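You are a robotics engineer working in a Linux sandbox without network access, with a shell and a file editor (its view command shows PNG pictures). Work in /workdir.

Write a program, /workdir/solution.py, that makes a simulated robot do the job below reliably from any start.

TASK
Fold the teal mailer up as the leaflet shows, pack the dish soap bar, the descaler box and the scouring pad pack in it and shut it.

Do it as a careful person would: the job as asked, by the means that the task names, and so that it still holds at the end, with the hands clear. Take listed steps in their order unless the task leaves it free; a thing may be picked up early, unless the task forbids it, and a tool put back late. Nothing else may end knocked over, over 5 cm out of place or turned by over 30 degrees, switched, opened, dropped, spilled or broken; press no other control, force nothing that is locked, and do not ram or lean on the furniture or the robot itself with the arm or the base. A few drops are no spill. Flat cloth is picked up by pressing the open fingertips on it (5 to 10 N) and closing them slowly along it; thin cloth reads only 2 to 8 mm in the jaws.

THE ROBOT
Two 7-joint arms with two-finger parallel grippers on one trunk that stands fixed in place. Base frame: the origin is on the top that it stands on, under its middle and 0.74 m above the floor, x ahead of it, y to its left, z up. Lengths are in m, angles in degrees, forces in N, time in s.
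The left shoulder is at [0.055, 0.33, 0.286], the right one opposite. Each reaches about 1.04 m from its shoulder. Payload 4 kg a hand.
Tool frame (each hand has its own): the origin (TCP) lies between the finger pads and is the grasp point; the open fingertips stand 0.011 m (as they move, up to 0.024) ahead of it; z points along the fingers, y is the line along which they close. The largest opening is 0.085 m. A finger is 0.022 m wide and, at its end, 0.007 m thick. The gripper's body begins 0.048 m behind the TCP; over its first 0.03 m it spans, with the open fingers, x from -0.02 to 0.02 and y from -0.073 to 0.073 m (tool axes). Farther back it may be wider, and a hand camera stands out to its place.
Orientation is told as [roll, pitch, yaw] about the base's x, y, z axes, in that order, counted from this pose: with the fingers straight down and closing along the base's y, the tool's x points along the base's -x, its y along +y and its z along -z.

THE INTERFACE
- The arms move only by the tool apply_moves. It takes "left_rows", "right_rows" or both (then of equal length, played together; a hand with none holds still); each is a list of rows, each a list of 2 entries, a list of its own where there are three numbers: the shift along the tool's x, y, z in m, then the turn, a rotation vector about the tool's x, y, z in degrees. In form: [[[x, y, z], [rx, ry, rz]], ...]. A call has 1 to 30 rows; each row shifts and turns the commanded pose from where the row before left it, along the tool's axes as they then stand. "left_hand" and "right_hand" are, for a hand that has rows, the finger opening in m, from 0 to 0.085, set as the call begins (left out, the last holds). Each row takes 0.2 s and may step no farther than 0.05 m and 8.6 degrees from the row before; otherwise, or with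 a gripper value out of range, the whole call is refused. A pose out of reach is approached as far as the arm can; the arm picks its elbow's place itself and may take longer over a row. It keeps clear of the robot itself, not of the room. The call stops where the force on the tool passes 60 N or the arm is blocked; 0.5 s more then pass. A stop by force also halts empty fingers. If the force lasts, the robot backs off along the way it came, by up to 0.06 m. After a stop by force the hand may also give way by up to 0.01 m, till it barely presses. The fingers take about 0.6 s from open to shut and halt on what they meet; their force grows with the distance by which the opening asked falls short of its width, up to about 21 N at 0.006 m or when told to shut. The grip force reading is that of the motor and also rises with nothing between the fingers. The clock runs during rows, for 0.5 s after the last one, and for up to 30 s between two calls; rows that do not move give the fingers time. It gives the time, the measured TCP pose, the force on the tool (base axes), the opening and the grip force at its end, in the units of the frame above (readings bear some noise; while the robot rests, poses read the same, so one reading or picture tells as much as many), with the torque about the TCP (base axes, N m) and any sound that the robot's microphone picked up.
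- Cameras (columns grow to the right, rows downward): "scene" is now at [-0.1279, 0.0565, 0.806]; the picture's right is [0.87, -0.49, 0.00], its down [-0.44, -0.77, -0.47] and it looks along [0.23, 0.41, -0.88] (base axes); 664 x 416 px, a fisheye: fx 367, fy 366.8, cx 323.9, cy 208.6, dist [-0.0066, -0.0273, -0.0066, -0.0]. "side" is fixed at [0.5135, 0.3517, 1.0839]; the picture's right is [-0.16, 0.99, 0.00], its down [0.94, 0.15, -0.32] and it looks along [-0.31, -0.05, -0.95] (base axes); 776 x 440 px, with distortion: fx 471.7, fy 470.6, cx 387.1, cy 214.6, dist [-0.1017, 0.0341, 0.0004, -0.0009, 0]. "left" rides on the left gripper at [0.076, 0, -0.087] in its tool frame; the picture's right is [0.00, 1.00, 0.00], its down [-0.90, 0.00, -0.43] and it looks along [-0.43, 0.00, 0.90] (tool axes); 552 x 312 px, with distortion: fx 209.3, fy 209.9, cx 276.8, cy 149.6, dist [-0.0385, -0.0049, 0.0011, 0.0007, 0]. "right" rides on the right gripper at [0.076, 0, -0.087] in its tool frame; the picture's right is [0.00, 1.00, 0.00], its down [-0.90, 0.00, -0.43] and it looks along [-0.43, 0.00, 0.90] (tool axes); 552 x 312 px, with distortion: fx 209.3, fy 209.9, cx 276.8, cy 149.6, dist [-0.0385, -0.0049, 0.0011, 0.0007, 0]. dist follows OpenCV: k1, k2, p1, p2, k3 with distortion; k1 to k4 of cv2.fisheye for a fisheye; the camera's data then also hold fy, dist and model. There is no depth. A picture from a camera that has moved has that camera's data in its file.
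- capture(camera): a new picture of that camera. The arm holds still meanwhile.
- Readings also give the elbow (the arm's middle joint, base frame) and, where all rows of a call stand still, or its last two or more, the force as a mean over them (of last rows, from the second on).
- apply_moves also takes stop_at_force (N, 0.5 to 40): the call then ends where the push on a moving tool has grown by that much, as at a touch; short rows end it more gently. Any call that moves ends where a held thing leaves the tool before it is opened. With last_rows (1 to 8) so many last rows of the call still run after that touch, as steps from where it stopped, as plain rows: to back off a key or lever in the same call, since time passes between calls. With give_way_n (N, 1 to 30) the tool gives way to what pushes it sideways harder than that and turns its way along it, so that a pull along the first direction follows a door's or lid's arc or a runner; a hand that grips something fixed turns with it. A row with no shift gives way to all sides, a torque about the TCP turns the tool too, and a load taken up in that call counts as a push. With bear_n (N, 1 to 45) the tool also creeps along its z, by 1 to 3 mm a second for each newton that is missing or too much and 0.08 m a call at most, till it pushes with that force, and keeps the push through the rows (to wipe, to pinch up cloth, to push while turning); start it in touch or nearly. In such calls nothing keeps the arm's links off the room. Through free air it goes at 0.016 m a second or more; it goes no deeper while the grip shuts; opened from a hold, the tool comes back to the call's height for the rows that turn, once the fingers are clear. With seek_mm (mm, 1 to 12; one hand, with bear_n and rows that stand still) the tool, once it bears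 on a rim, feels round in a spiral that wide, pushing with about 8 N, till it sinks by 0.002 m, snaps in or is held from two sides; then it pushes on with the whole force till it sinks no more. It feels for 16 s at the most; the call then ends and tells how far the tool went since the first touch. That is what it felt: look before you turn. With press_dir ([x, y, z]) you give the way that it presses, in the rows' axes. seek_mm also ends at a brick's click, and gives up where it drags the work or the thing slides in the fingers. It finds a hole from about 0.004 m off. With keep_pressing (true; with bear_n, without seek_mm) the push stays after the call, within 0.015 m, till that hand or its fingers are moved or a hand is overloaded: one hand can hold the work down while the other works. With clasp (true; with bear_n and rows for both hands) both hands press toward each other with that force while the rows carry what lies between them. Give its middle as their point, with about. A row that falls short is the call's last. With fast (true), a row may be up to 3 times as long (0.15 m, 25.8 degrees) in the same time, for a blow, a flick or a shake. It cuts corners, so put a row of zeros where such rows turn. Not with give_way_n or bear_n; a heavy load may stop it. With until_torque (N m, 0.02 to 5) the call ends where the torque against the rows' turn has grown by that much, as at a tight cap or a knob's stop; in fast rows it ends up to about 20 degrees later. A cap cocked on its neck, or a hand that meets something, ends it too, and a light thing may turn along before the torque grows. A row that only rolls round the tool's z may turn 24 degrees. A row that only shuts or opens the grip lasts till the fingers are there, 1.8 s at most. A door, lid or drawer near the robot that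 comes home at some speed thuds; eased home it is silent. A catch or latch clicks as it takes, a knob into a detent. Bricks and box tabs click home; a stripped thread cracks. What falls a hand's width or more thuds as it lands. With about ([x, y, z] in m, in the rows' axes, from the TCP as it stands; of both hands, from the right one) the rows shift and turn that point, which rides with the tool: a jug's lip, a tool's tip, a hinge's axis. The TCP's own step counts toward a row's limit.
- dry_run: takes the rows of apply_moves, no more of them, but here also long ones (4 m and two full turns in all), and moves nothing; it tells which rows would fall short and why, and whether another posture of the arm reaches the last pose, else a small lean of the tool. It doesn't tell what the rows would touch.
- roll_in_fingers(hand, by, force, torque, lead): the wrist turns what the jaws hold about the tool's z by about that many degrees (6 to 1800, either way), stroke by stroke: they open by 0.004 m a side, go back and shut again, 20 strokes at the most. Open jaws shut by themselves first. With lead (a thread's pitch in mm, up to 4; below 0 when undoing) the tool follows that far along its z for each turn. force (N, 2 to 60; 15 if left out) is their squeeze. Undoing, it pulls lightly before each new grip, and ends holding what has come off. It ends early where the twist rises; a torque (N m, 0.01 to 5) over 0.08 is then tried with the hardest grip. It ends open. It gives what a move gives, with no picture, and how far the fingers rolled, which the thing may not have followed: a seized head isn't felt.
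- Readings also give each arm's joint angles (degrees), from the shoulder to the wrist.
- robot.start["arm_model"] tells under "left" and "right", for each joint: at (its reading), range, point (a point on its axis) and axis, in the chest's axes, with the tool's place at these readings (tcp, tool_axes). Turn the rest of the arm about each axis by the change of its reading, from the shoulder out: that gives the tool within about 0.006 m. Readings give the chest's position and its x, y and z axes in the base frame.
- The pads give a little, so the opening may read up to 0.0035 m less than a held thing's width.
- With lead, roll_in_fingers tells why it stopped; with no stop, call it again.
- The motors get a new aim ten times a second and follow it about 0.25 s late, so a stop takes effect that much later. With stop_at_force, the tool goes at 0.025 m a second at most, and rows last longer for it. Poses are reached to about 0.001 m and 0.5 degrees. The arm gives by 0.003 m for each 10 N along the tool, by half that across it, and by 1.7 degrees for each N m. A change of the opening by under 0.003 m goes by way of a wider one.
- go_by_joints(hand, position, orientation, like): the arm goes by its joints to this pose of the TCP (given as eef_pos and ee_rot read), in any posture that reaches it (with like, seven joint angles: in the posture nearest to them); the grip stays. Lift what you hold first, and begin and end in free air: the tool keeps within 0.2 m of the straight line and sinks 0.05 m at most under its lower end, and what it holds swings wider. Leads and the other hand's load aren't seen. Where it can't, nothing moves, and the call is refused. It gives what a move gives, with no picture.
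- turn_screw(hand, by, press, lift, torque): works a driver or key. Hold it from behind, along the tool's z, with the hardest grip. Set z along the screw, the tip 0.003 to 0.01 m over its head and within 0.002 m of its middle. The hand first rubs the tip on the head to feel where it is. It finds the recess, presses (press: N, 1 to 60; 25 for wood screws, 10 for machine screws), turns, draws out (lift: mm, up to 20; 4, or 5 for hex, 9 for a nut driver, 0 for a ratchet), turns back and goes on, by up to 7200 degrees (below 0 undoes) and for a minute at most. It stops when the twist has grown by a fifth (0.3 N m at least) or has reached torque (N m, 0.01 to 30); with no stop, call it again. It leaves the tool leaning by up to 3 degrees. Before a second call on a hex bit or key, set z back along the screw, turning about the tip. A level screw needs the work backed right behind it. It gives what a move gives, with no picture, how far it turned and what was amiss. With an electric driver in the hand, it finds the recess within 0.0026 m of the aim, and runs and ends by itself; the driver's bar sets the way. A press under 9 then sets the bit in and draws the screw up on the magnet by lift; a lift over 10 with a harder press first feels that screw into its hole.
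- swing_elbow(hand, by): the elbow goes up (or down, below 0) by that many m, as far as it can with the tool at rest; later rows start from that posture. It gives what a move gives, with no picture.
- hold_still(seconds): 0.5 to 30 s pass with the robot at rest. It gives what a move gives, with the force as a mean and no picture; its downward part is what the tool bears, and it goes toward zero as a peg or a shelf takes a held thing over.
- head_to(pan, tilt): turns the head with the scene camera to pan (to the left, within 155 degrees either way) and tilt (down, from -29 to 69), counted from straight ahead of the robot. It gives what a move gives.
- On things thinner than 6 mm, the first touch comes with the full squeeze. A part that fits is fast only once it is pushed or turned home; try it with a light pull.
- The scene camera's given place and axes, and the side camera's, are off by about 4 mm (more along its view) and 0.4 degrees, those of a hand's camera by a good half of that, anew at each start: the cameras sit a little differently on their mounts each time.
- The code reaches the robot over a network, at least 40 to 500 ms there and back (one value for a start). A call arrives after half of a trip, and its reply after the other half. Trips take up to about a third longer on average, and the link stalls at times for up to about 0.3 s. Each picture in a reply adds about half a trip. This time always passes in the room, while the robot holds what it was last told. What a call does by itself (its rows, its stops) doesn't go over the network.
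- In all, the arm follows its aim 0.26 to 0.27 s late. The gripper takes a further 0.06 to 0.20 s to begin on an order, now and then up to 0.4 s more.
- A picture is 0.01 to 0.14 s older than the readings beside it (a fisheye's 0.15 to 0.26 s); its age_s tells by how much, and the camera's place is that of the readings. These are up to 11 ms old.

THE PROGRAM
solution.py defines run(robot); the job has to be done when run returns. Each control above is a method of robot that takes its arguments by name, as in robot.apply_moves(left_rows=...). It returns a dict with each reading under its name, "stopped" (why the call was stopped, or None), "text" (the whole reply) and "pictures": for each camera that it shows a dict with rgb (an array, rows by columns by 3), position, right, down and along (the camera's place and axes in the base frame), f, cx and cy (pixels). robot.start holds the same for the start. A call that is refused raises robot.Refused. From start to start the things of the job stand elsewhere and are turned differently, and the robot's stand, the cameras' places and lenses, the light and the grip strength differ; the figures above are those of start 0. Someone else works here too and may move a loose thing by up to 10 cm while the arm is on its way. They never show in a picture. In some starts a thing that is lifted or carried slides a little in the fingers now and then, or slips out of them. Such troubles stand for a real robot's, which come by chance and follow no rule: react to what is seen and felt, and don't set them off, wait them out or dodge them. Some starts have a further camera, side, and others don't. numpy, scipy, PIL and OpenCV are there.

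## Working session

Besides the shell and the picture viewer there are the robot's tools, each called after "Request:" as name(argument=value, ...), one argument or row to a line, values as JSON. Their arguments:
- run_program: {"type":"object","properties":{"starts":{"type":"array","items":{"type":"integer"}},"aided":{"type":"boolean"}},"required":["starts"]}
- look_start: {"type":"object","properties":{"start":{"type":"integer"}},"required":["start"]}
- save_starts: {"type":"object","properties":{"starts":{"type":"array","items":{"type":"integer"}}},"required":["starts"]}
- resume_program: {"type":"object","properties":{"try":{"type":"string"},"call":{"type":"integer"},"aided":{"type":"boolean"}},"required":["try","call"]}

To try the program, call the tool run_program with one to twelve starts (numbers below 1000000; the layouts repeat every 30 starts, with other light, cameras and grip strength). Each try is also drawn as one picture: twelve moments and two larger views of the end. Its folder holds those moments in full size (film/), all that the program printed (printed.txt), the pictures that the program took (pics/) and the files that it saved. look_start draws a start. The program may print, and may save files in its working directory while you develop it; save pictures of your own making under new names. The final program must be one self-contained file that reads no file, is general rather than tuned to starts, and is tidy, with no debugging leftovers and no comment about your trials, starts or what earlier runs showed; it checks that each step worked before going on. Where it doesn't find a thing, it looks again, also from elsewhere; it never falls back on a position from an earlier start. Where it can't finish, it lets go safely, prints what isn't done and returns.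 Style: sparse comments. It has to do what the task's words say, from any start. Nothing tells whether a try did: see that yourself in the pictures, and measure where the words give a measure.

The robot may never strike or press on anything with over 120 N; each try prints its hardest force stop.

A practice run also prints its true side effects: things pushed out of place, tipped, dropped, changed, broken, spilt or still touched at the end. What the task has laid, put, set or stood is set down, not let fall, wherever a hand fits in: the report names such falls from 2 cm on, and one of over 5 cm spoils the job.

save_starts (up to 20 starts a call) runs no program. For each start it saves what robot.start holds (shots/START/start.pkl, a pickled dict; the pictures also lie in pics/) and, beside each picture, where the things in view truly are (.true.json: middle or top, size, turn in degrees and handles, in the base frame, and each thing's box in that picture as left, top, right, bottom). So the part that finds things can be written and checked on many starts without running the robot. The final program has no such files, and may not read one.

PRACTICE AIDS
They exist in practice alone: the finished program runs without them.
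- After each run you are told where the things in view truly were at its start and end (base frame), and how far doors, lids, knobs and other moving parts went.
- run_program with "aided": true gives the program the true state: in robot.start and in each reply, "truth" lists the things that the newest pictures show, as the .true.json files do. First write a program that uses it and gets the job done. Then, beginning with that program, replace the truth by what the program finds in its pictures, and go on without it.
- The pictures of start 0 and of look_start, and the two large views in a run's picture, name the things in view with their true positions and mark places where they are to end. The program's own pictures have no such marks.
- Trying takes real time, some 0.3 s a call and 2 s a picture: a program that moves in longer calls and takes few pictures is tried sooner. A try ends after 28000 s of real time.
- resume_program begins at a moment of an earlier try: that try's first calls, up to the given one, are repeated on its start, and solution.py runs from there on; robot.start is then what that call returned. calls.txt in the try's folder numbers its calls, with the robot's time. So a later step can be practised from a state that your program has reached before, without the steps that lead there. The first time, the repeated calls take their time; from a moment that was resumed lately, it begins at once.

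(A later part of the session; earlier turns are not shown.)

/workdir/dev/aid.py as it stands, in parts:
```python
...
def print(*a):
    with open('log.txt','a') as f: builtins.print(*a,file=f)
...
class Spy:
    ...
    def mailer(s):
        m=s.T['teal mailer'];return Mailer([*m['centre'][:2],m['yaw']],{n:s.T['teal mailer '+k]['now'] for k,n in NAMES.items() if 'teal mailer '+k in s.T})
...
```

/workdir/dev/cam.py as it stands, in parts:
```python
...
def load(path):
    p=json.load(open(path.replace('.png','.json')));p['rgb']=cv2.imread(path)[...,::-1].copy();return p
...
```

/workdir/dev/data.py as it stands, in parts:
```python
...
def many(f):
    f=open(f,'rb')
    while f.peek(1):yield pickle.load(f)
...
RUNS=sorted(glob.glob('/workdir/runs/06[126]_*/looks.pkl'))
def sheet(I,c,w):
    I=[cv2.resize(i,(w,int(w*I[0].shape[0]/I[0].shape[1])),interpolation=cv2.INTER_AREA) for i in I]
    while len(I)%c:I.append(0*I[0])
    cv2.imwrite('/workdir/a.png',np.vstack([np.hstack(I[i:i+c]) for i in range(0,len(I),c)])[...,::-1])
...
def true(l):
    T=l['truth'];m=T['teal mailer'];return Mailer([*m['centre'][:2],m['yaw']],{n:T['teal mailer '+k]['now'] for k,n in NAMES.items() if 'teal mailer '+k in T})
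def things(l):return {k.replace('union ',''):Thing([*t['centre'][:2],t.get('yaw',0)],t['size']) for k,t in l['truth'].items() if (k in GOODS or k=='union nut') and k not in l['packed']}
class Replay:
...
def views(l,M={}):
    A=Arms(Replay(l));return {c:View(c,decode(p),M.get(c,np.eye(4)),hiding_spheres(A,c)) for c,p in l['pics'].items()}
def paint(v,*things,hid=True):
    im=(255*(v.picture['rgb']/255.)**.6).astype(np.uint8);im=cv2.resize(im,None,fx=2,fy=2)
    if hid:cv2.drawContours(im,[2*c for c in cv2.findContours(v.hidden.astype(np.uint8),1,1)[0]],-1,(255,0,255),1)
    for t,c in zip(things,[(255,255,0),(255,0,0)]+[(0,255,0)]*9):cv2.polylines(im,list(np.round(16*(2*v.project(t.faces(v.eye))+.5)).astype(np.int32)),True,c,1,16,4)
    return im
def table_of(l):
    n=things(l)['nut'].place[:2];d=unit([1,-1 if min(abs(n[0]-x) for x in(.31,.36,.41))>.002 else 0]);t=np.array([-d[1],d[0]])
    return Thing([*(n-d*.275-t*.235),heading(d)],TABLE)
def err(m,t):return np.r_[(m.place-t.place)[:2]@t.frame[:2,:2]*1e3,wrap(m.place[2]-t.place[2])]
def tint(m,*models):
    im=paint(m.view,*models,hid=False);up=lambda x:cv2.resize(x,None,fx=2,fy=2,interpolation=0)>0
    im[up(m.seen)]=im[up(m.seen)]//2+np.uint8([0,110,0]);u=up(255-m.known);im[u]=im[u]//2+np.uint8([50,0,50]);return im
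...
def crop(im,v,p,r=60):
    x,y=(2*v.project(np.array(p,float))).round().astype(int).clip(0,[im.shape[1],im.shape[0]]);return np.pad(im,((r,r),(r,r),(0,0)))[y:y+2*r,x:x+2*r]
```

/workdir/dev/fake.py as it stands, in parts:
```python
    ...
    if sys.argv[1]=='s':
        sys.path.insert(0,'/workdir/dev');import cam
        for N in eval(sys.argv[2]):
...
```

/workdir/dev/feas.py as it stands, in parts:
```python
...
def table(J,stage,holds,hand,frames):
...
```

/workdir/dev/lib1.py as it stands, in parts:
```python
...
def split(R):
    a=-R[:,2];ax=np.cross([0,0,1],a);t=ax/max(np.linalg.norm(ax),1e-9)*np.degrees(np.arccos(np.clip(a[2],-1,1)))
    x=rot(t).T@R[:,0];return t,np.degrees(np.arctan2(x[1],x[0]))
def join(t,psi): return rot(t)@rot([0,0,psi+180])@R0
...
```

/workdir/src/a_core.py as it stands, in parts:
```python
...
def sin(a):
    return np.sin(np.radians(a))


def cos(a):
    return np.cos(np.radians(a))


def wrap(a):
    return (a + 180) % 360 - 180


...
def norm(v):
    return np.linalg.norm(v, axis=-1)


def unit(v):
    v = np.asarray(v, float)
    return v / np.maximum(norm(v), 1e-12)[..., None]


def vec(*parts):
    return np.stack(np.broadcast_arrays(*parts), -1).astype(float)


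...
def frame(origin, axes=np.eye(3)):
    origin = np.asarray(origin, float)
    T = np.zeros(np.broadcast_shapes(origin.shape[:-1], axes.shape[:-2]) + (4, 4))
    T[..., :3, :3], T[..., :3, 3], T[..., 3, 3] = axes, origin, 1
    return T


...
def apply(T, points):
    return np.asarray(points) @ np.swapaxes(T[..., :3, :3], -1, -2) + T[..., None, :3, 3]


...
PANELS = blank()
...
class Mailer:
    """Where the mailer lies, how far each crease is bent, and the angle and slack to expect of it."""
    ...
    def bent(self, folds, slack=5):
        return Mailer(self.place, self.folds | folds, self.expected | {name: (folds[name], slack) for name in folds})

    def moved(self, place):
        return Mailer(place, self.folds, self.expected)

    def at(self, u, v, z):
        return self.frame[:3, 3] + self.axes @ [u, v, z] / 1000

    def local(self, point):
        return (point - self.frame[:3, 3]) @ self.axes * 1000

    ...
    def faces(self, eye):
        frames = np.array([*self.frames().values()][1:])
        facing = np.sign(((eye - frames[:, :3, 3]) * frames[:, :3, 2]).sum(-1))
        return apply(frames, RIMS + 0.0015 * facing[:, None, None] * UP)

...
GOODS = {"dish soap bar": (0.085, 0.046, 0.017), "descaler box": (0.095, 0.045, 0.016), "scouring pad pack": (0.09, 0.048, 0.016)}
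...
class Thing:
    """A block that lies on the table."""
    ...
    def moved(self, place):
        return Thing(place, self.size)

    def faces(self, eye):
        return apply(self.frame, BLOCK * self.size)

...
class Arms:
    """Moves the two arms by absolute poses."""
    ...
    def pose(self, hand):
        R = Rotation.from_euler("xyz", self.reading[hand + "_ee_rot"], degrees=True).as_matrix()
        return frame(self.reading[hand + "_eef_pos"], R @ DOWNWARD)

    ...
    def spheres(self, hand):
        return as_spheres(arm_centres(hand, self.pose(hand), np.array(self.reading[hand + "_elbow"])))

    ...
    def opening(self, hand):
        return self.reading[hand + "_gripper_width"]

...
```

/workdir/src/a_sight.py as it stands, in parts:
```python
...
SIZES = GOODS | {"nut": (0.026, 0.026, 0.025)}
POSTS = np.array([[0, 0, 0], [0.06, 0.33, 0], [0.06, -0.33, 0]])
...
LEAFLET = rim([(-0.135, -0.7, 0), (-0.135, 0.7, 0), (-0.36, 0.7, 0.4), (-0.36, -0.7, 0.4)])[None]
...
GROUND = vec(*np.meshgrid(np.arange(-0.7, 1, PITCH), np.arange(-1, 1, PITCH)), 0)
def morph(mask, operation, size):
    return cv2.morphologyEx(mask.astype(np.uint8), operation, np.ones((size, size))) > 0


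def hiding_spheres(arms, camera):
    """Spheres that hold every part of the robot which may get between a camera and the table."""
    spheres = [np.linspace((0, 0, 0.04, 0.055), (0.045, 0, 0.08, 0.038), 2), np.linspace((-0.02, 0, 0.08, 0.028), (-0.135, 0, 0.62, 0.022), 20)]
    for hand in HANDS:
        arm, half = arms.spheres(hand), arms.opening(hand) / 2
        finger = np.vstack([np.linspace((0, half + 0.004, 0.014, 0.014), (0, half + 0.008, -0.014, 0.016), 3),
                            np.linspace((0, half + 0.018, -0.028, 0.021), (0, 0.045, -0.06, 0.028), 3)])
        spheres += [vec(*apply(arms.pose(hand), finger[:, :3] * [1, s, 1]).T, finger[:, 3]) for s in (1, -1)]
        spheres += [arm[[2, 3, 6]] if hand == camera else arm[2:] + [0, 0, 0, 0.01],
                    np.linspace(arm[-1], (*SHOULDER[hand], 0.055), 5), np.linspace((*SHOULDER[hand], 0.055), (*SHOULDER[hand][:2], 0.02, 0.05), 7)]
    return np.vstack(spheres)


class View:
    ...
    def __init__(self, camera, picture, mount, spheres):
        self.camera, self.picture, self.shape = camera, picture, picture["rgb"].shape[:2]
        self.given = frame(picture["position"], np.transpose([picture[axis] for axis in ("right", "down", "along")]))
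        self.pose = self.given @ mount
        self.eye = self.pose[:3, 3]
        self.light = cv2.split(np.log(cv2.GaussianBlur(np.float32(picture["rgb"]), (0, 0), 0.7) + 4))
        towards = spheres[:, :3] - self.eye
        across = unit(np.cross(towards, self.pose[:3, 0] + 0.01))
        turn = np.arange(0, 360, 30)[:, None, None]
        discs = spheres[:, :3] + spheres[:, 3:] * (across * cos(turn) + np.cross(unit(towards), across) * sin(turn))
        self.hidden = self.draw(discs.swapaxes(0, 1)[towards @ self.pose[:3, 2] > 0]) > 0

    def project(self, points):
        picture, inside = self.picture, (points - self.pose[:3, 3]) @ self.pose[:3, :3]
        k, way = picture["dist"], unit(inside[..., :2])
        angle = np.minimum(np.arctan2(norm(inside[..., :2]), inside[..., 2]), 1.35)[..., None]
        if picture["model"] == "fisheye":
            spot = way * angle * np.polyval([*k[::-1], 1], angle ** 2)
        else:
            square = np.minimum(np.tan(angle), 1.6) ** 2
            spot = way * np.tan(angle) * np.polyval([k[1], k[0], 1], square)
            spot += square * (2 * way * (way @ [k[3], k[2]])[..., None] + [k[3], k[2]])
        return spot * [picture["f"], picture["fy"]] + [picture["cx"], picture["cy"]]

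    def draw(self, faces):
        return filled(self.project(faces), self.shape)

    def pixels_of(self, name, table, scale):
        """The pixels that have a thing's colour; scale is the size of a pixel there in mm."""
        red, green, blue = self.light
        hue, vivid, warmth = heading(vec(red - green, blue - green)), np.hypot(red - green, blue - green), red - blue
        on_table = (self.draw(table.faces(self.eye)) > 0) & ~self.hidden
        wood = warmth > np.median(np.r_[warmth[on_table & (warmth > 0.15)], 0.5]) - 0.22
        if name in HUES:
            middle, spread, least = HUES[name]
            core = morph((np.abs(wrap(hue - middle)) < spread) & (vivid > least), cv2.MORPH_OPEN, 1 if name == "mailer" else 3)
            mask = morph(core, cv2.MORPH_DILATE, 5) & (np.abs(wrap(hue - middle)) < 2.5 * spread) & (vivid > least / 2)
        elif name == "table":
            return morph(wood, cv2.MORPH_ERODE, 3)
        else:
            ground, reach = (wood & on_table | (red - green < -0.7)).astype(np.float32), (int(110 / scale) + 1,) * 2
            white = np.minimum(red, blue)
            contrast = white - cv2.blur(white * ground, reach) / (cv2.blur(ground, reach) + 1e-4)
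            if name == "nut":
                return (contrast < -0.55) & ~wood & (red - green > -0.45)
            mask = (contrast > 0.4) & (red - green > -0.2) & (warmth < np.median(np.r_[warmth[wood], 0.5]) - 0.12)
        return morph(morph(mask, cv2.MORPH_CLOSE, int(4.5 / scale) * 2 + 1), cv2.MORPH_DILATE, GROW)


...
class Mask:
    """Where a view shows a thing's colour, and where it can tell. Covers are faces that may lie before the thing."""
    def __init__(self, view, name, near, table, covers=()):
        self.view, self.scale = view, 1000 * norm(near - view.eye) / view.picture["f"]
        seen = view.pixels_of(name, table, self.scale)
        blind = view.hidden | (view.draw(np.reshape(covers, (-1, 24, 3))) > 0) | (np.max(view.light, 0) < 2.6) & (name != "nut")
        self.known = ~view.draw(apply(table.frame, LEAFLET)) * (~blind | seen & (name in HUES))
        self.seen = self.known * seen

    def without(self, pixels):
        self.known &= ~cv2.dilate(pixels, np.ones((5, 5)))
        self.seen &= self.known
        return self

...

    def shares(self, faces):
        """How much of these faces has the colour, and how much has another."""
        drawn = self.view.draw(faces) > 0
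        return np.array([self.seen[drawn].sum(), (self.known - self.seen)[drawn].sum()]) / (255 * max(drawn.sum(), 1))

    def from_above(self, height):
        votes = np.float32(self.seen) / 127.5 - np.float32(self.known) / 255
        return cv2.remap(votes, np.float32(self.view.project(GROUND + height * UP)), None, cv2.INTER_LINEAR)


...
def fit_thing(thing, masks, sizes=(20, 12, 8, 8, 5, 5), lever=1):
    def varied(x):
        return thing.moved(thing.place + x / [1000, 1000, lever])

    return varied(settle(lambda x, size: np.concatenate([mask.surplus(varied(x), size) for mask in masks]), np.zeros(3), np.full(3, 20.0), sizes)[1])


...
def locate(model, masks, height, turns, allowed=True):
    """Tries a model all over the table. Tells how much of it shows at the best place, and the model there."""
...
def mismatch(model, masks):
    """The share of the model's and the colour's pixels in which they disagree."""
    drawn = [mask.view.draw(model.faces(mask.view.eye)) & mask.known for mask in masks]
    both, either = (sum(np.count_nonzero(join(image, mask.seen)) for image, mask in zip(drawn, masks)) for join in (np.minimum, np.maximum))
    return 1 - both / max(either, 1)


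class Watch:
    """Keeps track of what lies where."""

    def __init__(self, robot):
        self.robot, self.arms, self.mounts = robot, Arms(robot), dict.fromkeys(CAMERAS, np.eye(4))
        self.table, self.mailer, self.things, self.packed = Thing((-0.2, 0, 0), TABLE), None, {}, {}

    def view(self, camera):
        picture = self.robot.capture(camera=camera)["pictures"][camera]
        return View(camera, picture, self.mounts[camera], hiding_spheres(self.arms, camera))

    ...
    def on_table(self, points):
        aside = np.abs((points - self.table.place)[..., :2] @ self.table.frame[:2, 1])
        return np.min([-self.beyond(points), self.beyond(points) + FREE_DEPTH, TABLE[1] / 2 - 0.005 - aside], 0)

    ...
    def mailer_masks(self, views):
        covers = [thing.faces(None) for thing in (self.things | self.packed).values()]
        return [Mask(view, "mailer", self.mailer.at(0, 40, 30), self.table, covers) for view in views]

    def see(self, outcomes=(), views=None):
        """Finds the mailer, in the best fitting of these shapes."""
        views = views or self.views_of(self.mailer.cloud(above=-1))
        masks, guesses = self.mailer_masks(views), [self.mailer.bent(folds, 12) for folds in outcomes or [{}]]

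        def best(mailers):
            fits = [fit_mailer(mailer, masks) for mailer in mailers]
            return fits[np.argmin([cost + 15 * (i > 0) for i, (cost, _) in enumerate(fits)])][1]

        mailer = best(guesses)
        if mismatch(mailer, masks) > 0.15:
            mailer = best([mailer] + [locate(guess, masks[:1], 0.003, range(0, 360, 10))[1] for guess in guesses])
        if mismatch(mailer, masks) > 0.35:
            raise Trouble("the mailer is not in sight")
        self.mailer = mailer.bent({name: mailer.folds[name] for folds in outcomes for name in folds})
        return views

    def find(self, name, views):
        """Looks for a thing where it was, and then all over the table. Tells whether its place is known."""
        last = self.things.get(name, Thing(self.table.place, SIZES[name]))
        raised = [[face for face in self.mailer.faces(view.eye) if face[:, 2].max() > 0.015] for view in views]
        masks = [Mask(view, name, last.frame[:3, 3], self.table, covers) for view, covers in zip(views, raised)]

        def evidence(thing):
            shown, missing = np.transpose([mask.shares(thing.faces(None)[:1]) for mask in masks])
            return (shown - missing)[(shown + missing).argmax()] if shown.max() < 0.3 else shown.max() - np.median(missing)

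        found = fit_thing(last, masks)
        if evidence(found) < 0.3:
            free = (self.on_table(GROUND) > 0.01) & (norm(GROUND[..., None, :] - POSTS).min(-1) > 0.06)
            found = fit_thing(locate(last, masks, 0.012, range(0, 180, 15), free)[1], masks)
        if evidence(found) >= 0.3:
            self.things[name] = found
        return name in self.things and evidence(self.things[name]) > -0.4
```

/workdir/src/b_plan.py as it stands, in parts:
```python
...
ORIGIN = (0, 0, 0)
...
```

View /workdir/a.png

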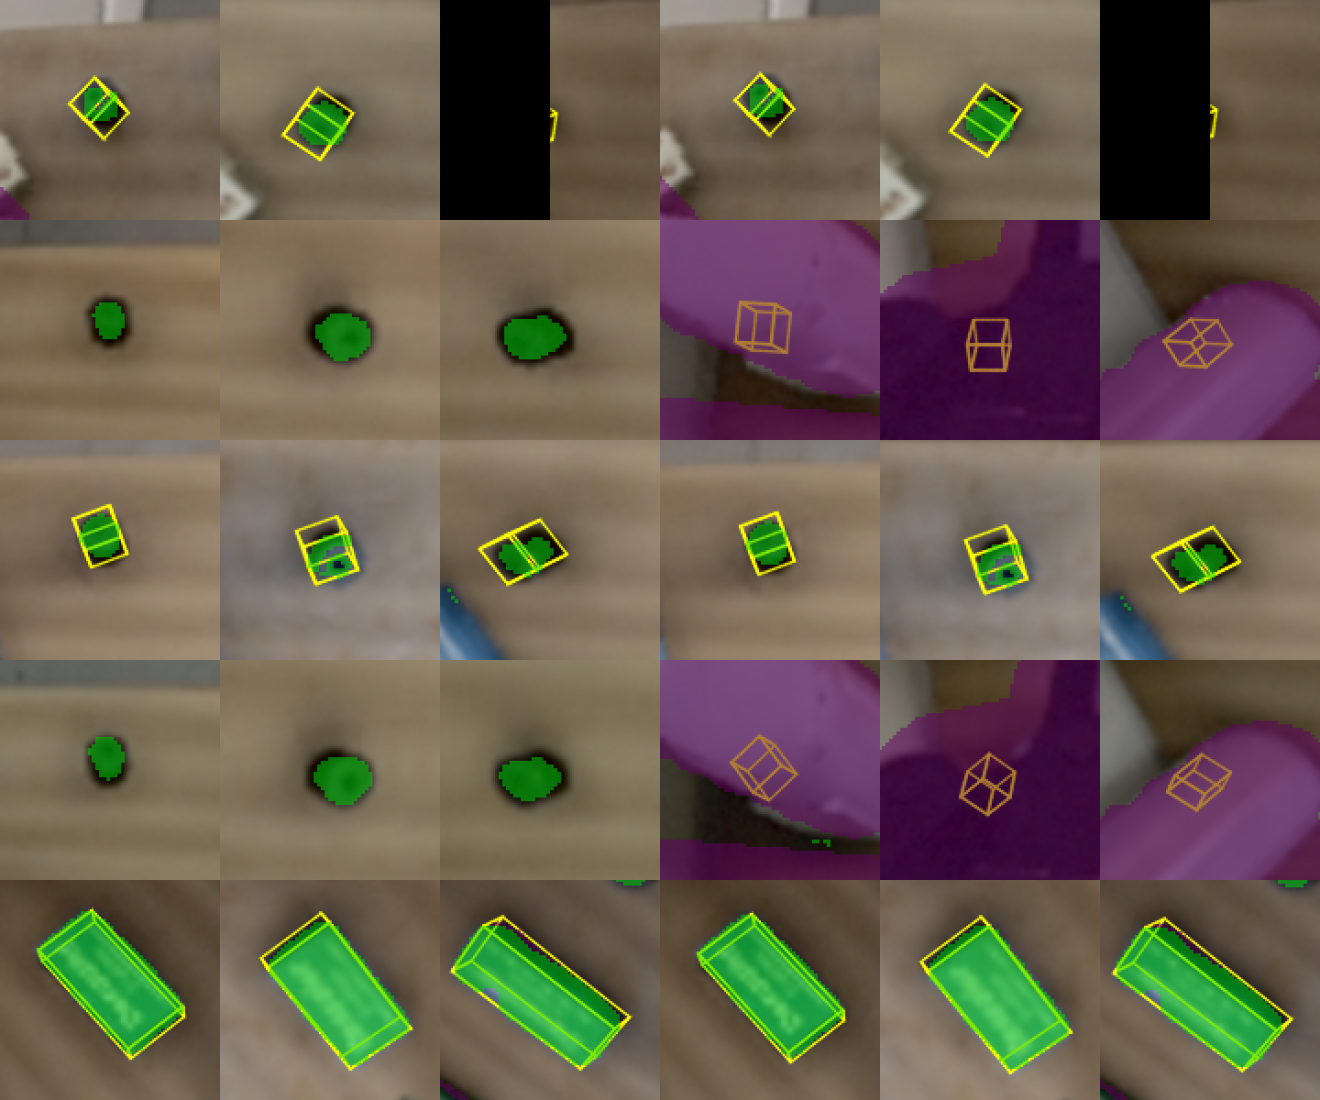

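```bash
cd /workdir && python3 - <<'E'
s=open('/workdir/src/a_sight.py').read()
s=s.replace('''return (contrast < -0.55) & ~wood & (red - green > -0.45)''','''return morph((contrast < -0.55) & ~wood & (red - green > -0.45), cv2.MORPH_DILATE, 5)''')
a=s.index('        def evidence(thing):')
s=s[:a]+'''        def evidence(thing):
            return sum(mask.evidence(thing) for mask in masks)

        found = fit_thing(last, masks)
        if name not in self.things or evidence(found) < 0.3:
            free = (self.on_table(GROUND) > 0.01) & (norm(GROUND[..., None, :] - POSTS).min(-1) > 0.06)
            found = fit_thing(locate(last, masks, 0.012, range(0, 180, 15), free)[1], masks)
        if evidence(found) >= 0.3:
            self.things[name] = found
        return name in self.things and evidence(self.things[name]) > -0.5
'''
a=s.index('    def shares(self');b=s.index('    def from_above')
s=s[:a]+'''    def evidence(self, thing):
        """How much of a thing's top has the colour, less how much has another."""
        drawn = self.view.draw(thing.faces(None)[:1]) > 0
        return (2.0 * self.seen[drawn] - self.known[drawn]).sum() / (255 * max(drawn.sum(), 30))

'''+s[b:]
open('/workdir/src/a_sight.py','w').write(s)
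E
cat > dev/seq.py <<'E'
# replay recorded looks: python3 dev/seq.py "runs slice" -> /tmp/seq_I.pkl
import sys,time;sys.path.insert(0,'/workdir/dev')
from data import *
cv2.setNumThreads(1)
MM=pickle.load(open('/tmp/mounts1.pkl','rb'))
for I in eval(sys.argv[1]):
    f=RUNS[I];W=None;out=[];t0=time.time()
    for j,l in enumerate(many(f)):
        if l['tag']=='home':
            W=Watch(Replay(l));W.mounts=MM[f];W.table=table_of(l);W.mailer=Mailer(true(l).place);W.things=things(l);last=dict.fromkeys(PANELS,0)
        if l['tag']!='see':continue
        W.robot=Replay(l);W.arms=Arms(W.robot);t=true(l);oc=l.get('outcomes',())
        m=W.mailer.moved(l['place']).bent({k:v for k,v in l['folds'].items() if v!=last[k]});last=l['folds']|{k:t.folds[k] for o in oc for k in o}
        if m.folds['front']>60 and not any('front' in o for o in oc):
            held=l['holder'] and .0015<W.arms.opening(l['holder'])<.006 and abs(t.local(W.arms.pose(l['holder'])[:3,3])[1]+52)<8
            m=m.bent({'front':90},0) if held else m.bent({'front':85},3)
        W.mailer=m;W.things=things(l);W.packed={k:Thing([*l['truth'][k]['centre'][:2],l['truth'][k]['yaw']],[*GOODS[k][:2],l['truth'][k]['centre'][2]+.008]) for k in l['packed']}
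        V=[W.view(c) for c in l['pics']];prior=m
        try:W.see(oc,V);ok=1
        except Trouble:ok=0
        r=dict(I=I,j=j,doing=l['doing'],oc=len(oc),cams=''.join(c[0] for c in l['pics']),ok=ok,e=err(W.mailer,t),e0=err(prior,t),df={k:W.mailer.folds[k]-t.folds[k] for k in PANELS},tf=t.folds,mis=mismatch(W.mailer,W.mailer_masks(V)),mis0=mismatch(t,W.mailer_masks(V)),place=W.mailer.place,folds=W.mailer.folds,names={k for o in oc for k in o},tilt=l['truth']['teal mailer']['tilt'],th={},prior=(prior.place,prior.folds,prior.expected))
        if oc or l['doing'].startswith('pack'):
            for k,x in things(l).items():
                W.things[k]=Thing(x.place,SIZES[k]);kn=W.find(k,V);r['th'][k]=(kn,err(W.things[k],x))
        out.append(r)
    pickle.dump(out,open('/tmp/seq_%d.pkl'%I,'wb'));print(I,len(out),round(time.time()-t0),end='; ',flush=True)
E
cat > dev/seqsum.py <<'E'
import sys,glob,pickle,numpy as np
np.set_printoptions(suppress=True,legacy='1.25',linewidth=170)
short=lambda n:n[:2] if isinstance(n,str) else ''.join(w[0] for w in n[0].split())+'+-'[n[1]<0]
R=[r for f in sorted(glob.glob('/tmp/seq_*.pkl')) for r in pickle.load(open(f,'rb'))]
for d in dict.fromkeys(r['doing'][:13] for r in R):
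    E=np.array([r['e'] for r in R if r['doing'].startswith(d)]);print(d,len(E),'mean',E.mean(0).round(1),'p50',np.percentile(abs(E),50,0).round(1),'p95',np.percentile(abs(E),95,0).round(1),'mis',np.percentile([r['mis'] for r in R if r['doing'].startswith(d)],[50,95]).round(2))
n=0
for r in R:
    bad={short(k):(round(r['tf'][k]),round(r['folds'][k])) for k in r['names'] if abs(r['df'][k])>(8 if k[0] not in('top','inner','front ear','back ear') else 30)}
    th={k[:2]:(v[0],round(np.hypot(*v[1][:2]))) for k,v in r['th'].items() if not v[0] or np.hypot(*v[1][:2])>15}
    if (not r['ok'] or np.hypot(*r['e'][:2])>6.5 or abs(r['e'][2])>3 or bad or th) and (n:=n+1)<40:print(r['I'],r['j'],r['doing'][:13],r['cams'],r['ok'],r['e'].round().astype(int),round(r['mis'],2),round(r['mis0'],2),r['tilt'] or '',bad or '',th or '')
print(n,len(R))
E
export OMP_NUM_THREADS=1 OPENBLAS_NUM_THREADS=1; (python3 dev/seq.py "[20,22,24]" & python3 dev/seq.py "[21,23,25]"; wait); python3 dev/seqsum.py
```

```text
20 26 9; 22 28 10; 21 63 29; 24 64 29; 23 73 78; 25 57 29; raising the f 48 mean [ 0.9 -2.   0.2] p50 [1.3 1.8 0.3] p95 [4.7 5.9 0.7] mis [0.02 0.04]
raising the b 31 mean [-0.3  0.3  0.3] p50 [1.9 1.3 0.4] p95 [4.8 4.5 0.9] mis [0.04 0.06]
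folding the e 62 mean [-0.1 -0.6  0.2] p50 [1.  1.8 0.4] p95 [3.7 5.1 0.9] mis [0.03 0.06]
rolling a sid 24 mean [-0.9 -0.6  0.1] p50 [1.7 1.1 0.3] p95 [6.2 4.8 1.3] mis [0.03 0.05]
locking a sid 34 mean [-1.1  0.2 -0.4] p50 [1.3 1.1 0.4] p95 [5.9 3.7 1.8] mis [0.03 0.05]
creasing the  10 mean [ 0.8  2.5 -0.4] p50 [1.3 1.8 0.2] p95 [3.  8.  1.3] mis [0.03 0.05]
packing the d 18 mean [ 1.1  4.6 -0.2] p50 [2.  3.7 0.3] p95 [ 4.7 11.5  0.8] mis [0.07 0.19]
packing the s 9 mean [ 1.7  2.5 -0. ] p50 [1.5 2.2 0.2] p95 [4.7 6.4 0.3] mis [0.07 0.22]
folding a win 29 mean [ 1.5  3.7 -0. ] p50 [1.8 3.9 0.2] p95 [5.4 7.6 0.8] mis [0.04 0.07]
shutting the  46 mean [  4.7 -10.    2.4] p50 [2.6 2.6 0.5] p95 [91.1 61.2 16. ] mis [0.04 0.94]
20 27 folding the e slr 1 [1 1 1] 0.03 0.04  {'fe+': (-12, 90)} 
21 28 rolling a sid slr 1 [1 0 0] 0.03 0.06  {'s-': (89, 50), 't-': (98, 33)} 
21 38 packing the d slr 1 [ 1  2 -1] 0.14 0.14   {'di': (False, 0), 'de': (True, 360), 'nu': (True, 448)}
21 42 packing the d slr 1 [1 1 0] 0.16 0.17   {'de': (True, 101)}
21 46 packing the s slr 1 [2 3 0] 0.12 0.14   {'sc': (True, 79)}
21 49 folding a win slr 1 [3 6 0] 0.02 0.04   
22 17 folding the e slr 1 [ 1 -2  0] 0.03 0.04  {'fe+': (-12, 90)} 
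22 19 folding the e slr 1 [ 1 -2  0] 0.03 0.04  {'fe+': (-12, 89)} 
22 23 folding the e slr 1 [ 1 -2  0] 0.03 0.04  {'fe+': (-12, 90)} 
22 25 folding the e slr 1 [ 1 -2  0] 0.03 0.04  {'fe+': (-12, 90)} 
22 27 folding the e slr 1 [ 1 -2  0] 0.03 0.04  {'fe+': (-12, 96)} 
23 19 raising the b slr 1 [0 2 1] 0.05 0.06  {'li': (1, 19), 'tu': (-7, -17), 'ba': (83, 72)} 
23 23 folding the e sr 1 [-1 -2  0] 0.03 0.04  {'fe-': (87, -1)} 
23 40 folding the e sr 1 [ 2 -3  0] 0.03 0.06   {'di': (True, 398), 'de': (True, 473), 'nu': (True, 231)}
23 43 rolling a sid slr 1 [ 1 -1  0] 0.02 0.07  {'s+': (89, 52), 't+': (84, 26)} {'di': (True, 249), 'de': (True, 471), 'nu': (True, 131)}
23 46 locking a sid slr 1 [0 0 0] 0.02 0.02   {'di': (True, 251), 'de': (True, 620), 'nu': (True, 135)}
23 49 creasing the  slr 1 [1 5 0] 0.03 0.04   {'nu': (True, 114)}
23 51 packing the d slr 1 [ 2 -1  0] 0.18 0.2   {'di': (False, 0), 'nu': (True, 154)}
23 53 packing the d slr 1 [ 2  3 -1] 0.04 0.06   {'nu': (True, 130)}
23 55 packing the d slr 1 [3 4 0] 0.14 0.17   {'de': (True, 90), 'nu': (True, 124)}
23 57 packing the d slr 1 [2 4 0] 0.04 0.06   {'nu': (True, 132)}
23 59 packing the s slr 1 [ 1 -1  0] 0.18 0.19   {'sc': (True, 69), 'nu': (True, 132)}
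23 61 packing the s slr 1 [1 2 0] 0.06 0.07   {'nu': (True, 134)}
23 71 shutting the  slr 0 [-37 -61  -1] 0.82 0.75 23 {'li': (-28, 92), 'tu': (172, 87)} 
23 72 shutting the  slr 0 [-3 -5  0] 0.73 0.5 23  
23 73 shutting the  slr 0 [ -24 -222   77] 0.99 0.75 51 {'li': (-33, 92), 'tu': (172, 87)} 
23 74 shutting the  slr 0 [125 -42  16] 0.94 0.87 50  
23 75 shutting the  slr 0 [-93 -60  11] 0.87 0.72 50 {'li': (-30, 92), 'tu': (172, 87)} 
23 76 shutting the  slr 0 [  1  95 -28] 0.94 0.84 47 {'li': (-28, 92), 'tu': (172, 87)} 
23 77 shutting the  slr 0 [ 85 -52  15] 0.94 0.9 58  
23 78 shutting the  slr 0 [1 0 0] 0.85 0.72 58 {'li': (-33, 92), 'tu': (172, 87)} 
23 79 shutting the  slr 0 [ 4 -9  1] 0.87 0.86 61  
23 80 shutting the  slr 0 [-84 -54  12] 0.94 0.87 59 {'li': (-31, 92), 'tu': (172, 87)} 
23 81 shutting the  slr 0 [203 -21  16] 0.94 0.8 59 {'li': (-31, 92), 'tu': (172, 87)} 
24 11 raising the b slr 1 [-3  1  1] 0.05 0.09  {'li': (1, 12)} 
24 20 locking a sid slr 1 [-10   0   0] 0.03 0.05   
24 21 locking a sid slr 1 [-7 -1 -1] 0.04 0.05   
24 32 locking a sid slr 1 [-1  3  0] 0.02 0.03   {'de': (True, 440), 'sc': (True, 19)}
24 38 packing the d slr 1 [-2  0  0] 0.15 0.16   {'di': (False, 0)}
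73 311
```

```bash
cd /workdir && cat > dev/sv.py <<'E'
# python3 dev/sv.py "(I,j),..." [mode]
import sys;sys.path.insert(0,'/workdir/dev')
from data import *
MM=pickle.load(open('/tmp/mounts1.pkl','rb'));S=[];mode=sys.argv[2] if len(sys.argv)>2 else ''
for I,j in eval(sys.argv[1]+','):
    l=[l for k,l in zip(range(j+1),many(RUNS[I])) if k==j][0];r=[r for r in pickle.load(open('/tmp/seq_%d.pkl'%I,'rb')) if r['j']==j][0]
    V=list(views(l,MM[RUNS[I]]).values());t=true(l);m=Mailer(r['place'],r['folds'])
    for v in (V+V)[:3]:
        if mode in SIZES:S.append(cv2.resize(tint(Mask(v,mode,t.at(0,0,0),table_of(l)),*things(l).values()),(664,416)));continue
        im=paint(v,*([] if mode=='raw' else [t,m]),hid=mode!='raw');S.append(cv2.resize(crop(im,v,t.at(0,20,60),int(.42*v.picture['f']/norm(t.at(0,20,60)-v.eye))),(400,400)))
sheet(S,3 if mode in SIZES else 6,500 if mode in SIZES else 320)
E
python3 dev/sv.py "(20,27),(22,17),(23,23),(21,28),(24,20),(21,49)" raw
```

```text
(no output)
```

View /workdir/a.png

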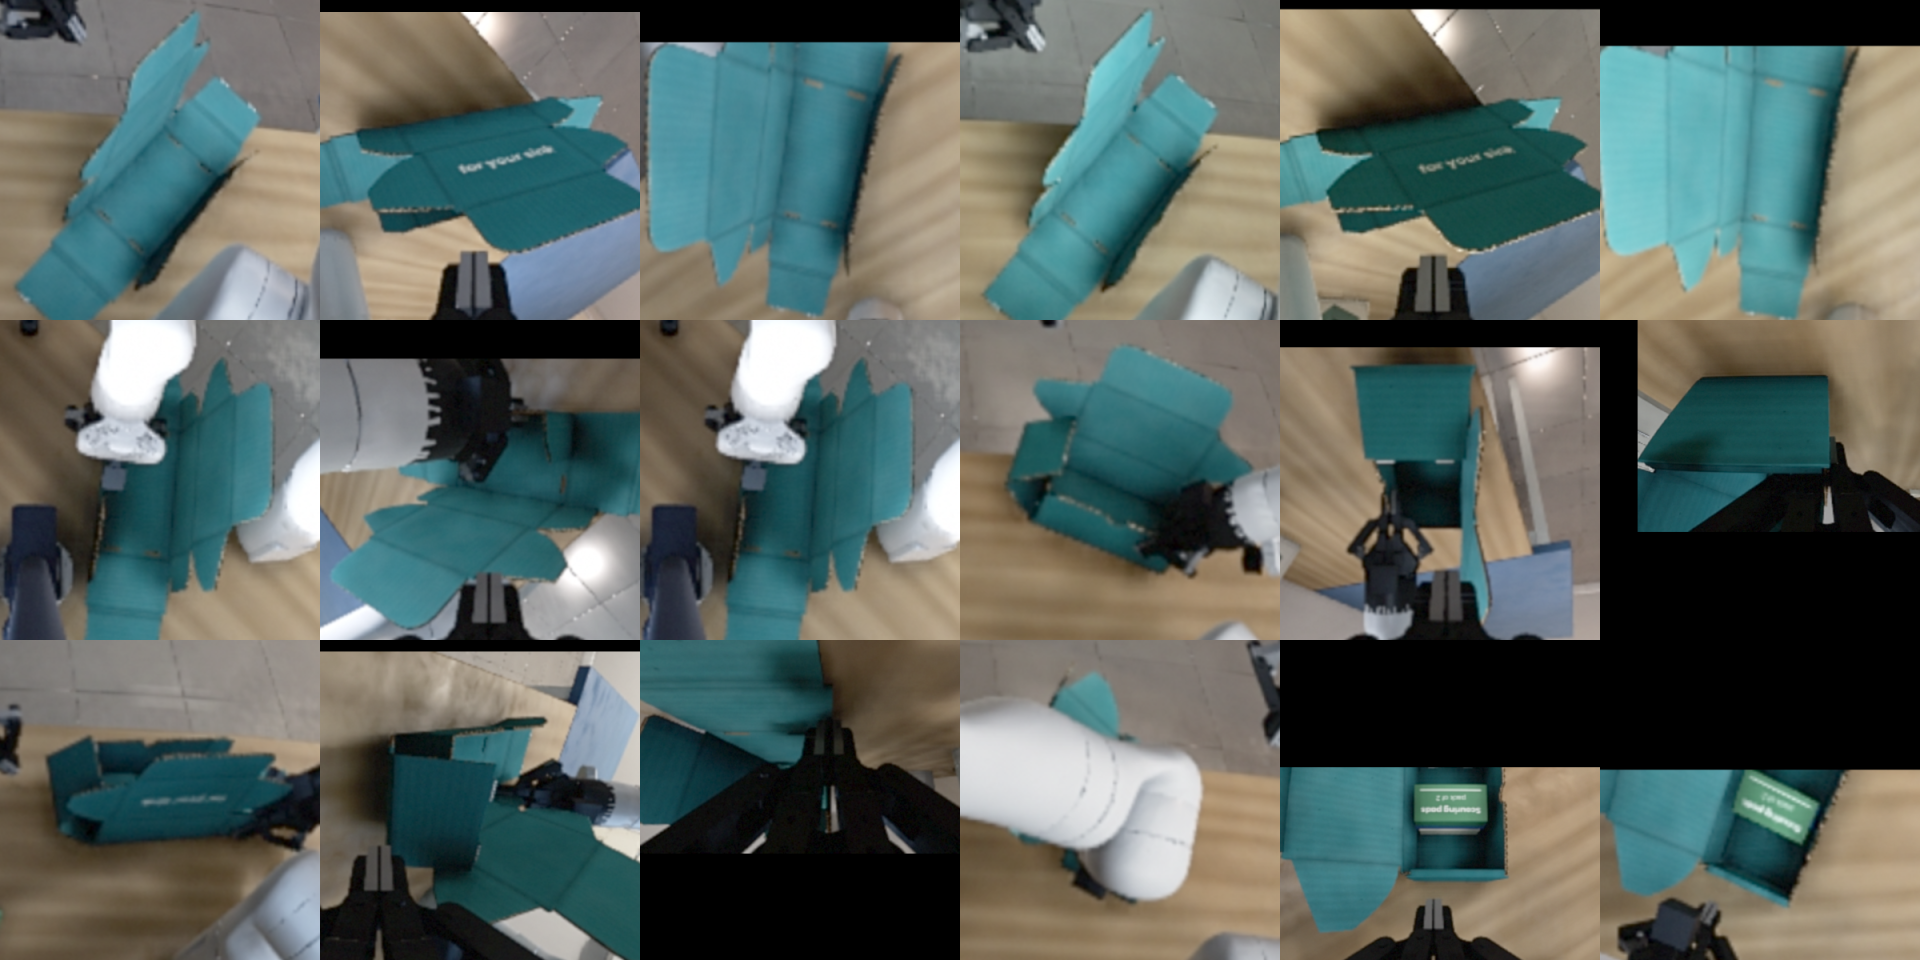

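```bash
cd /workdir && python3 dev/sv.py "(23,40),(24,32),(21,42)" "descaler box"
```

```text
(no output)
```

View /workdir/a.png

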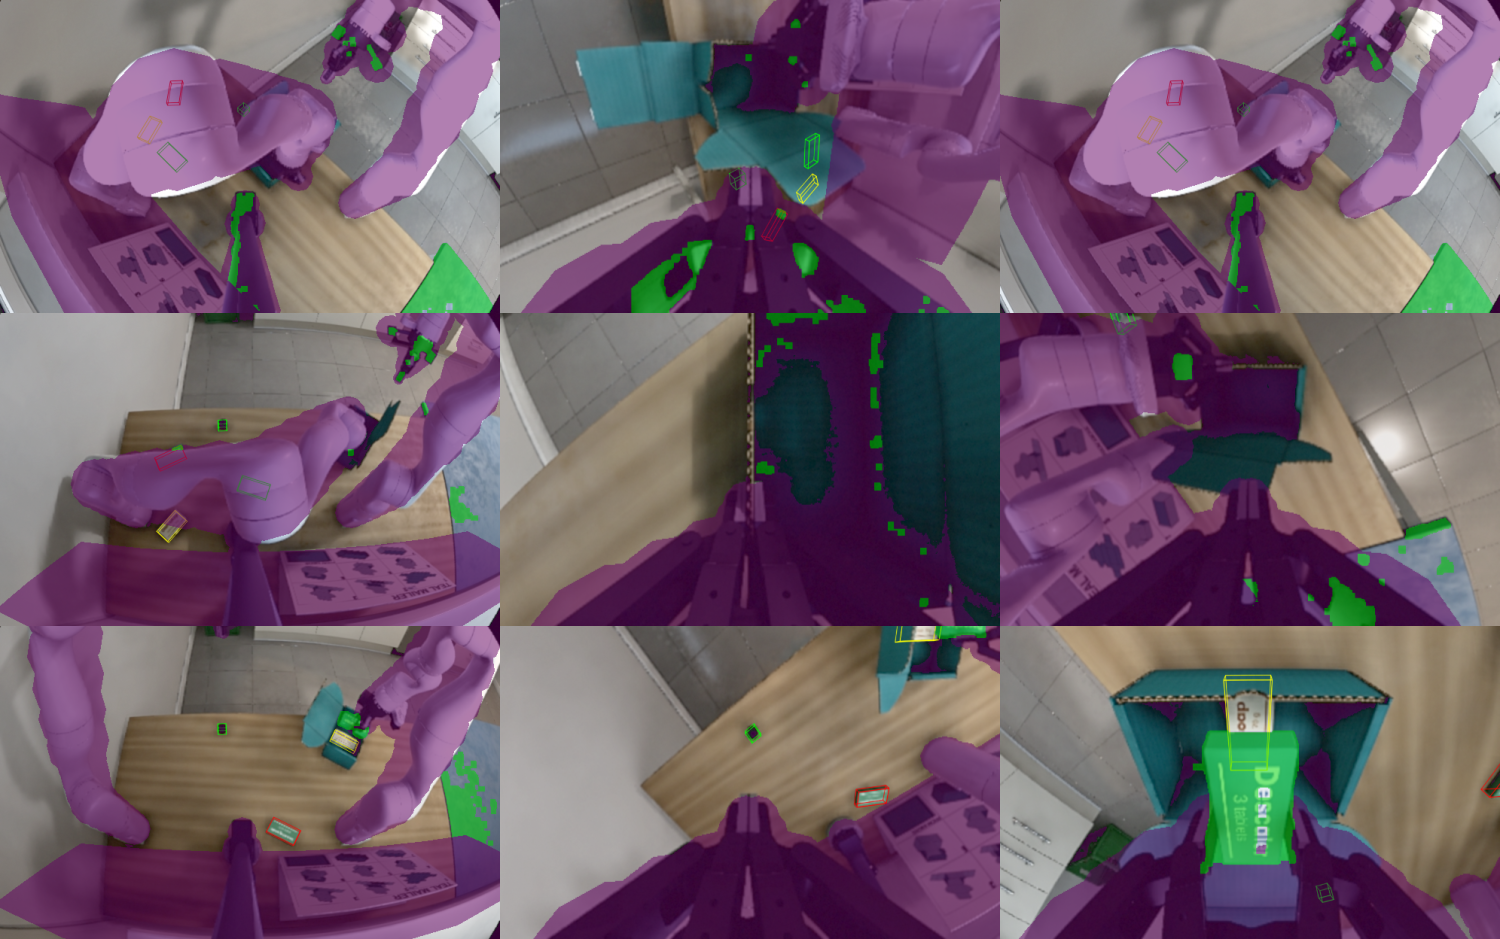

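```bash
cd /workdir && python3 - <<'E'
s=open('/workdir/src/a_sight.py').read()
s=s.replace('''arm[2:] + [0, 0, 0, 0.01],
''','''arm[2:] + [0, 0, 0, 0.01], arm[-5] + [0, 0, 0, 0.03],
''')
a=s.index('        blind = view.hidden');b=s.index('    def without')
s=s[:a]+'''        blind = view.hidden | (np.max(view.light, 0) < 2.6) & (name != "nut")
        covered = view.draw(np.reshape(covers, (-1, 24, 3))) > 0
        trusted = seen if name == "mailer" else seen & ~blind & (name != "nut")
        self.known = ~view.draw(apply(table.frame, LEAFLET)) * (~blind & ~covered | trusted)
        self.seen = self.known * seen

'''+s[b:]
a=s.index('        self.eye = self.pose[:3, 3]');b=s.index('    def project')
s=s[:a]+'''        self.light = cv2.split(np.log(cv2.GaussianBlur(np.float32(picture["rgb"]), (0, 0), 0.7) + 4))
        self.hidden = self.discs(spheres) > 0

    @property
    def eye(self):
        return self.pose[:3, 3]

    def discs(self, spheres):
        towards = spheres[:, :3] - self.eye
        across = unit(np.cross(towards, self.pose[:3, 0] + 0.01))
        turn = np.arange(0, 360, 30)[:, None, None]
        discs = spheres[:, :3] + spheres[:, 3:] * (across * cos(turn) + np.cross(unit(towards), across) * sin(turn))
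        return self.draw(discs.swapaxes(0, 1)[towards @ self.pose[:3, 2] > 0])

'''+s[b:]
a=s.index('    def find(self, name, views):')
s=s[:a]+'''    def thing_masks(self, name, near, views):
        raised = [[face for face in self.mailer.faces(view.eye) if face[:, 2].max() > 0.015] for view in views]
        return [Mask(view, name, near, self.table, covers) for view, covers in zip(views, raised)]

    def find(self, name, views):
        """Looks for a thing where it was, and if it has gone, all over the table. Tells whether its place is known."""
        last = self.things.pop(name, None)
        masks = self.thing_masks(name, (last or self.mailer).frame[:3, 3], views)
        found = last and fit_thing(last, masks)
        if last and evidence(found, masks) < 0.3 and evidence(last, masks) > -0.4:
            self.things[name] = last
            return True
        if not last or evidence(found, masks) < 0.3 or norm((found.frame - last.frame)[:3, 3]) > 0.015:
            free = (self.on_table(GROUND) > 0.01) & (norm(GROUND[..., None, :] - POSTS).min(-1) > 0.06)
            found = fit_thing(locate(Thing(self.table.place, SIZES[name]), masks, 0.012, range(0, 180, 15), free)[1], masks)
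        if evidence(found, masks) >= 0.3:
            self.things[name] = found
        return name in self.things

    def see_held(self, hand, name, hold):
        """How a good sits in the fingers, as the hand's pose in its frame."""
        def good(hold):
            thing = Thing(ORIGIN, GOODS[name])
            thing.frame = self.arms.pose(hand) @ np.linalg.inv(hold)
            return thing

        mask = Mask(self.view(hand), name, self.arms.pose(hand)[:3, 3], self.table)
        hold = min(frame(vec(np.arange(-0.02, 0.02, 0.0005), 0, 0)) @ hold, key=lambda slid: mismatch(good(slid), [mask]))
        return hold, good(hold)
'''
a=s.index('    def evidence(self');b=s.index('    def from_above')
s=s[:a]+s[b:]
s=s.replace('''class Watch:''','''def evidence(thing, masks):
    """How much of a thing's top has its colour, less how much has another, summed over the views."""
    tops = [mask.view.draw(thing.faces(None)[:1]) > 0 for mask in masks]
    return sum((2.0 * mask.seen[top] - mask.known[top]).sum() / (255 * max(top.sum(), 30)) for top, mask in zip(tops, masks))


class Watch:''')
open('/workdir/src/a_sight.py','w').write(s)
E
cat > /tmp/h.py <<'E'
import sys,time;sys.path.insert(0,'/workdir/dev')
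from data import *
import os
MM=pickle.load(open('/tmp/mounts1.pkl','rb'));S=[]
if not os.path.exists('/tmp/near.pkl'):pickle.dump([(I,l) for I,f in enumerate(RUNS) for l in many(f) if l['tag'] in('thing','held')],open('/tmp/near.pkl','wb'))
O={}
for I,l in pickle.load(open('/tmp/near.pkl','rb')):
    W=Watch(Replay(l));W.mounts=MM[RUNS[I]];W.table=table_of(l);W.mailer=true(l);k=l['name'];h=[*l['pics']][0];t=things(l)[k]
    if l['tag']=='thing':
        W.things[k]=Thing(t.place+[.004,-.003,4],GOODS[k]);v=W.view(h);ok=W.find(k,[v]);e=err(W.things[k],t) if ok else np.full(3,99.);e[2]=wrap(2*e[2])/2
        e[:2]*=np.sign(t.frame[:3,0]@W.arms.pose(h)[:3,0]);O.setdefault(k,[]).append('%d:%.0f,%.0f,%.0f'%(I,*e))
        if norm(e)>6:S.append(tint(W.thing_masks(k,t.frame[:3,3],[v])[0],t,*W.things.values()))
    else:
        hold,g=W.see_held(h,k,l['hold']);d=apply(np.linalg.inv(g.frame),[l['truth'][k]['centre']])[0]*1e3
        O.setdefault('held '+k,[]).append('%d:%.1f,%.0f(%.0f)'%(I,d[0],d[2],1e3*(hold-l['hold'])[0,3]))
        if abs(d[0])>2.5:S.append(tint(Mask(W.view(h),k,W.arms.pose(h)[:3,3],W.table),g))
for k,v in O.items():print(k,*v)
sheet(S[:16],4,440)
E
python3 /tmp/h.py
```

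```text
dish soap bar 2:-5,-0,1 3:-2,2,-0 4:1,0,-1 4:1,0,-0 4:1,1,-1 4:1,0,-1 4:1,0,-0 11:-4,1,2 12:0,-0,-0 12:-41,-274,40 12:-1,-1,-1 14:-4,1,-1 19:0,1,0 19:0,1,2 19:0,1,0 21:2,2,-0 23:-1,-6,-10 24:-0,-0,1 24:-8,2,0 25:-1,1,0 25:2,1,0 28:-2,2,2 28:0,-1,-0 28:2,-3,0 29:-10,0,-0 31:-5,-0,-0
held dish soap bar 2:0.4,9(-0) 3:-19.8,9(-20) 12:-0.5,9(-1) 21:-3.9,9(-3) 23:-2.0,9(-3) 24:-0.7,9(-1) 25:-2.6,9(-1) 28:-2.8,10(-2) 29:0.1,9(0) 31:1.3,8(1)
descaler box 2:-0,-1,0 3:-1,1,1 11:0,1,0 12:-0,-1,-1 21:-0,-1,-0 23:0,0,0 23:0,-0,-0 24:-1,-2,-0 25:1,0,-0 25:3,-0,0 28:0,-1,0 29:0,-1,0 29:-0,-0,0 30:-1,1,0 31:-0,2,-0
held descaler box 2:-0.2,8(1) 3:-0.2,8(-1) 12:0.6,9(2) 21:1.9,8(3) 23:-1.5,7(-1) 24:0.1,8(-0) 25:-2.9,9(-2) 28:-0.7,9(-1) 29:-0.3,7(0) 31:1.5,9(3)
scouring pad pack 2:-0,-2,1 3:-0,2,0 4:-0,0,-0 4:1,0,0 9:2,3,-0 11:1,2,-1 12:-0,-1,-0 21:2,2,-0 23:3,-1,-0 24:1,1,1 24:1,0,0 25:3,-2,0 28:3,-4,0 29:1,-6,0 29:-1,-1,-0 30:0,-1,0 30:-2,0,0 31:0,1,-0
held scouring pad pack 2:-1.3,8(-1) 3:-0.8,7(0) 12:0.8,8(0) 21:-1.6,8(-2) 23:-3.3,7(-3) 24:-0.2,9(1) 25:-2.8,9(-2) 28:-2.2,9(-1) 29:-0.5,7(-0) 31:1.5,9(1)
```

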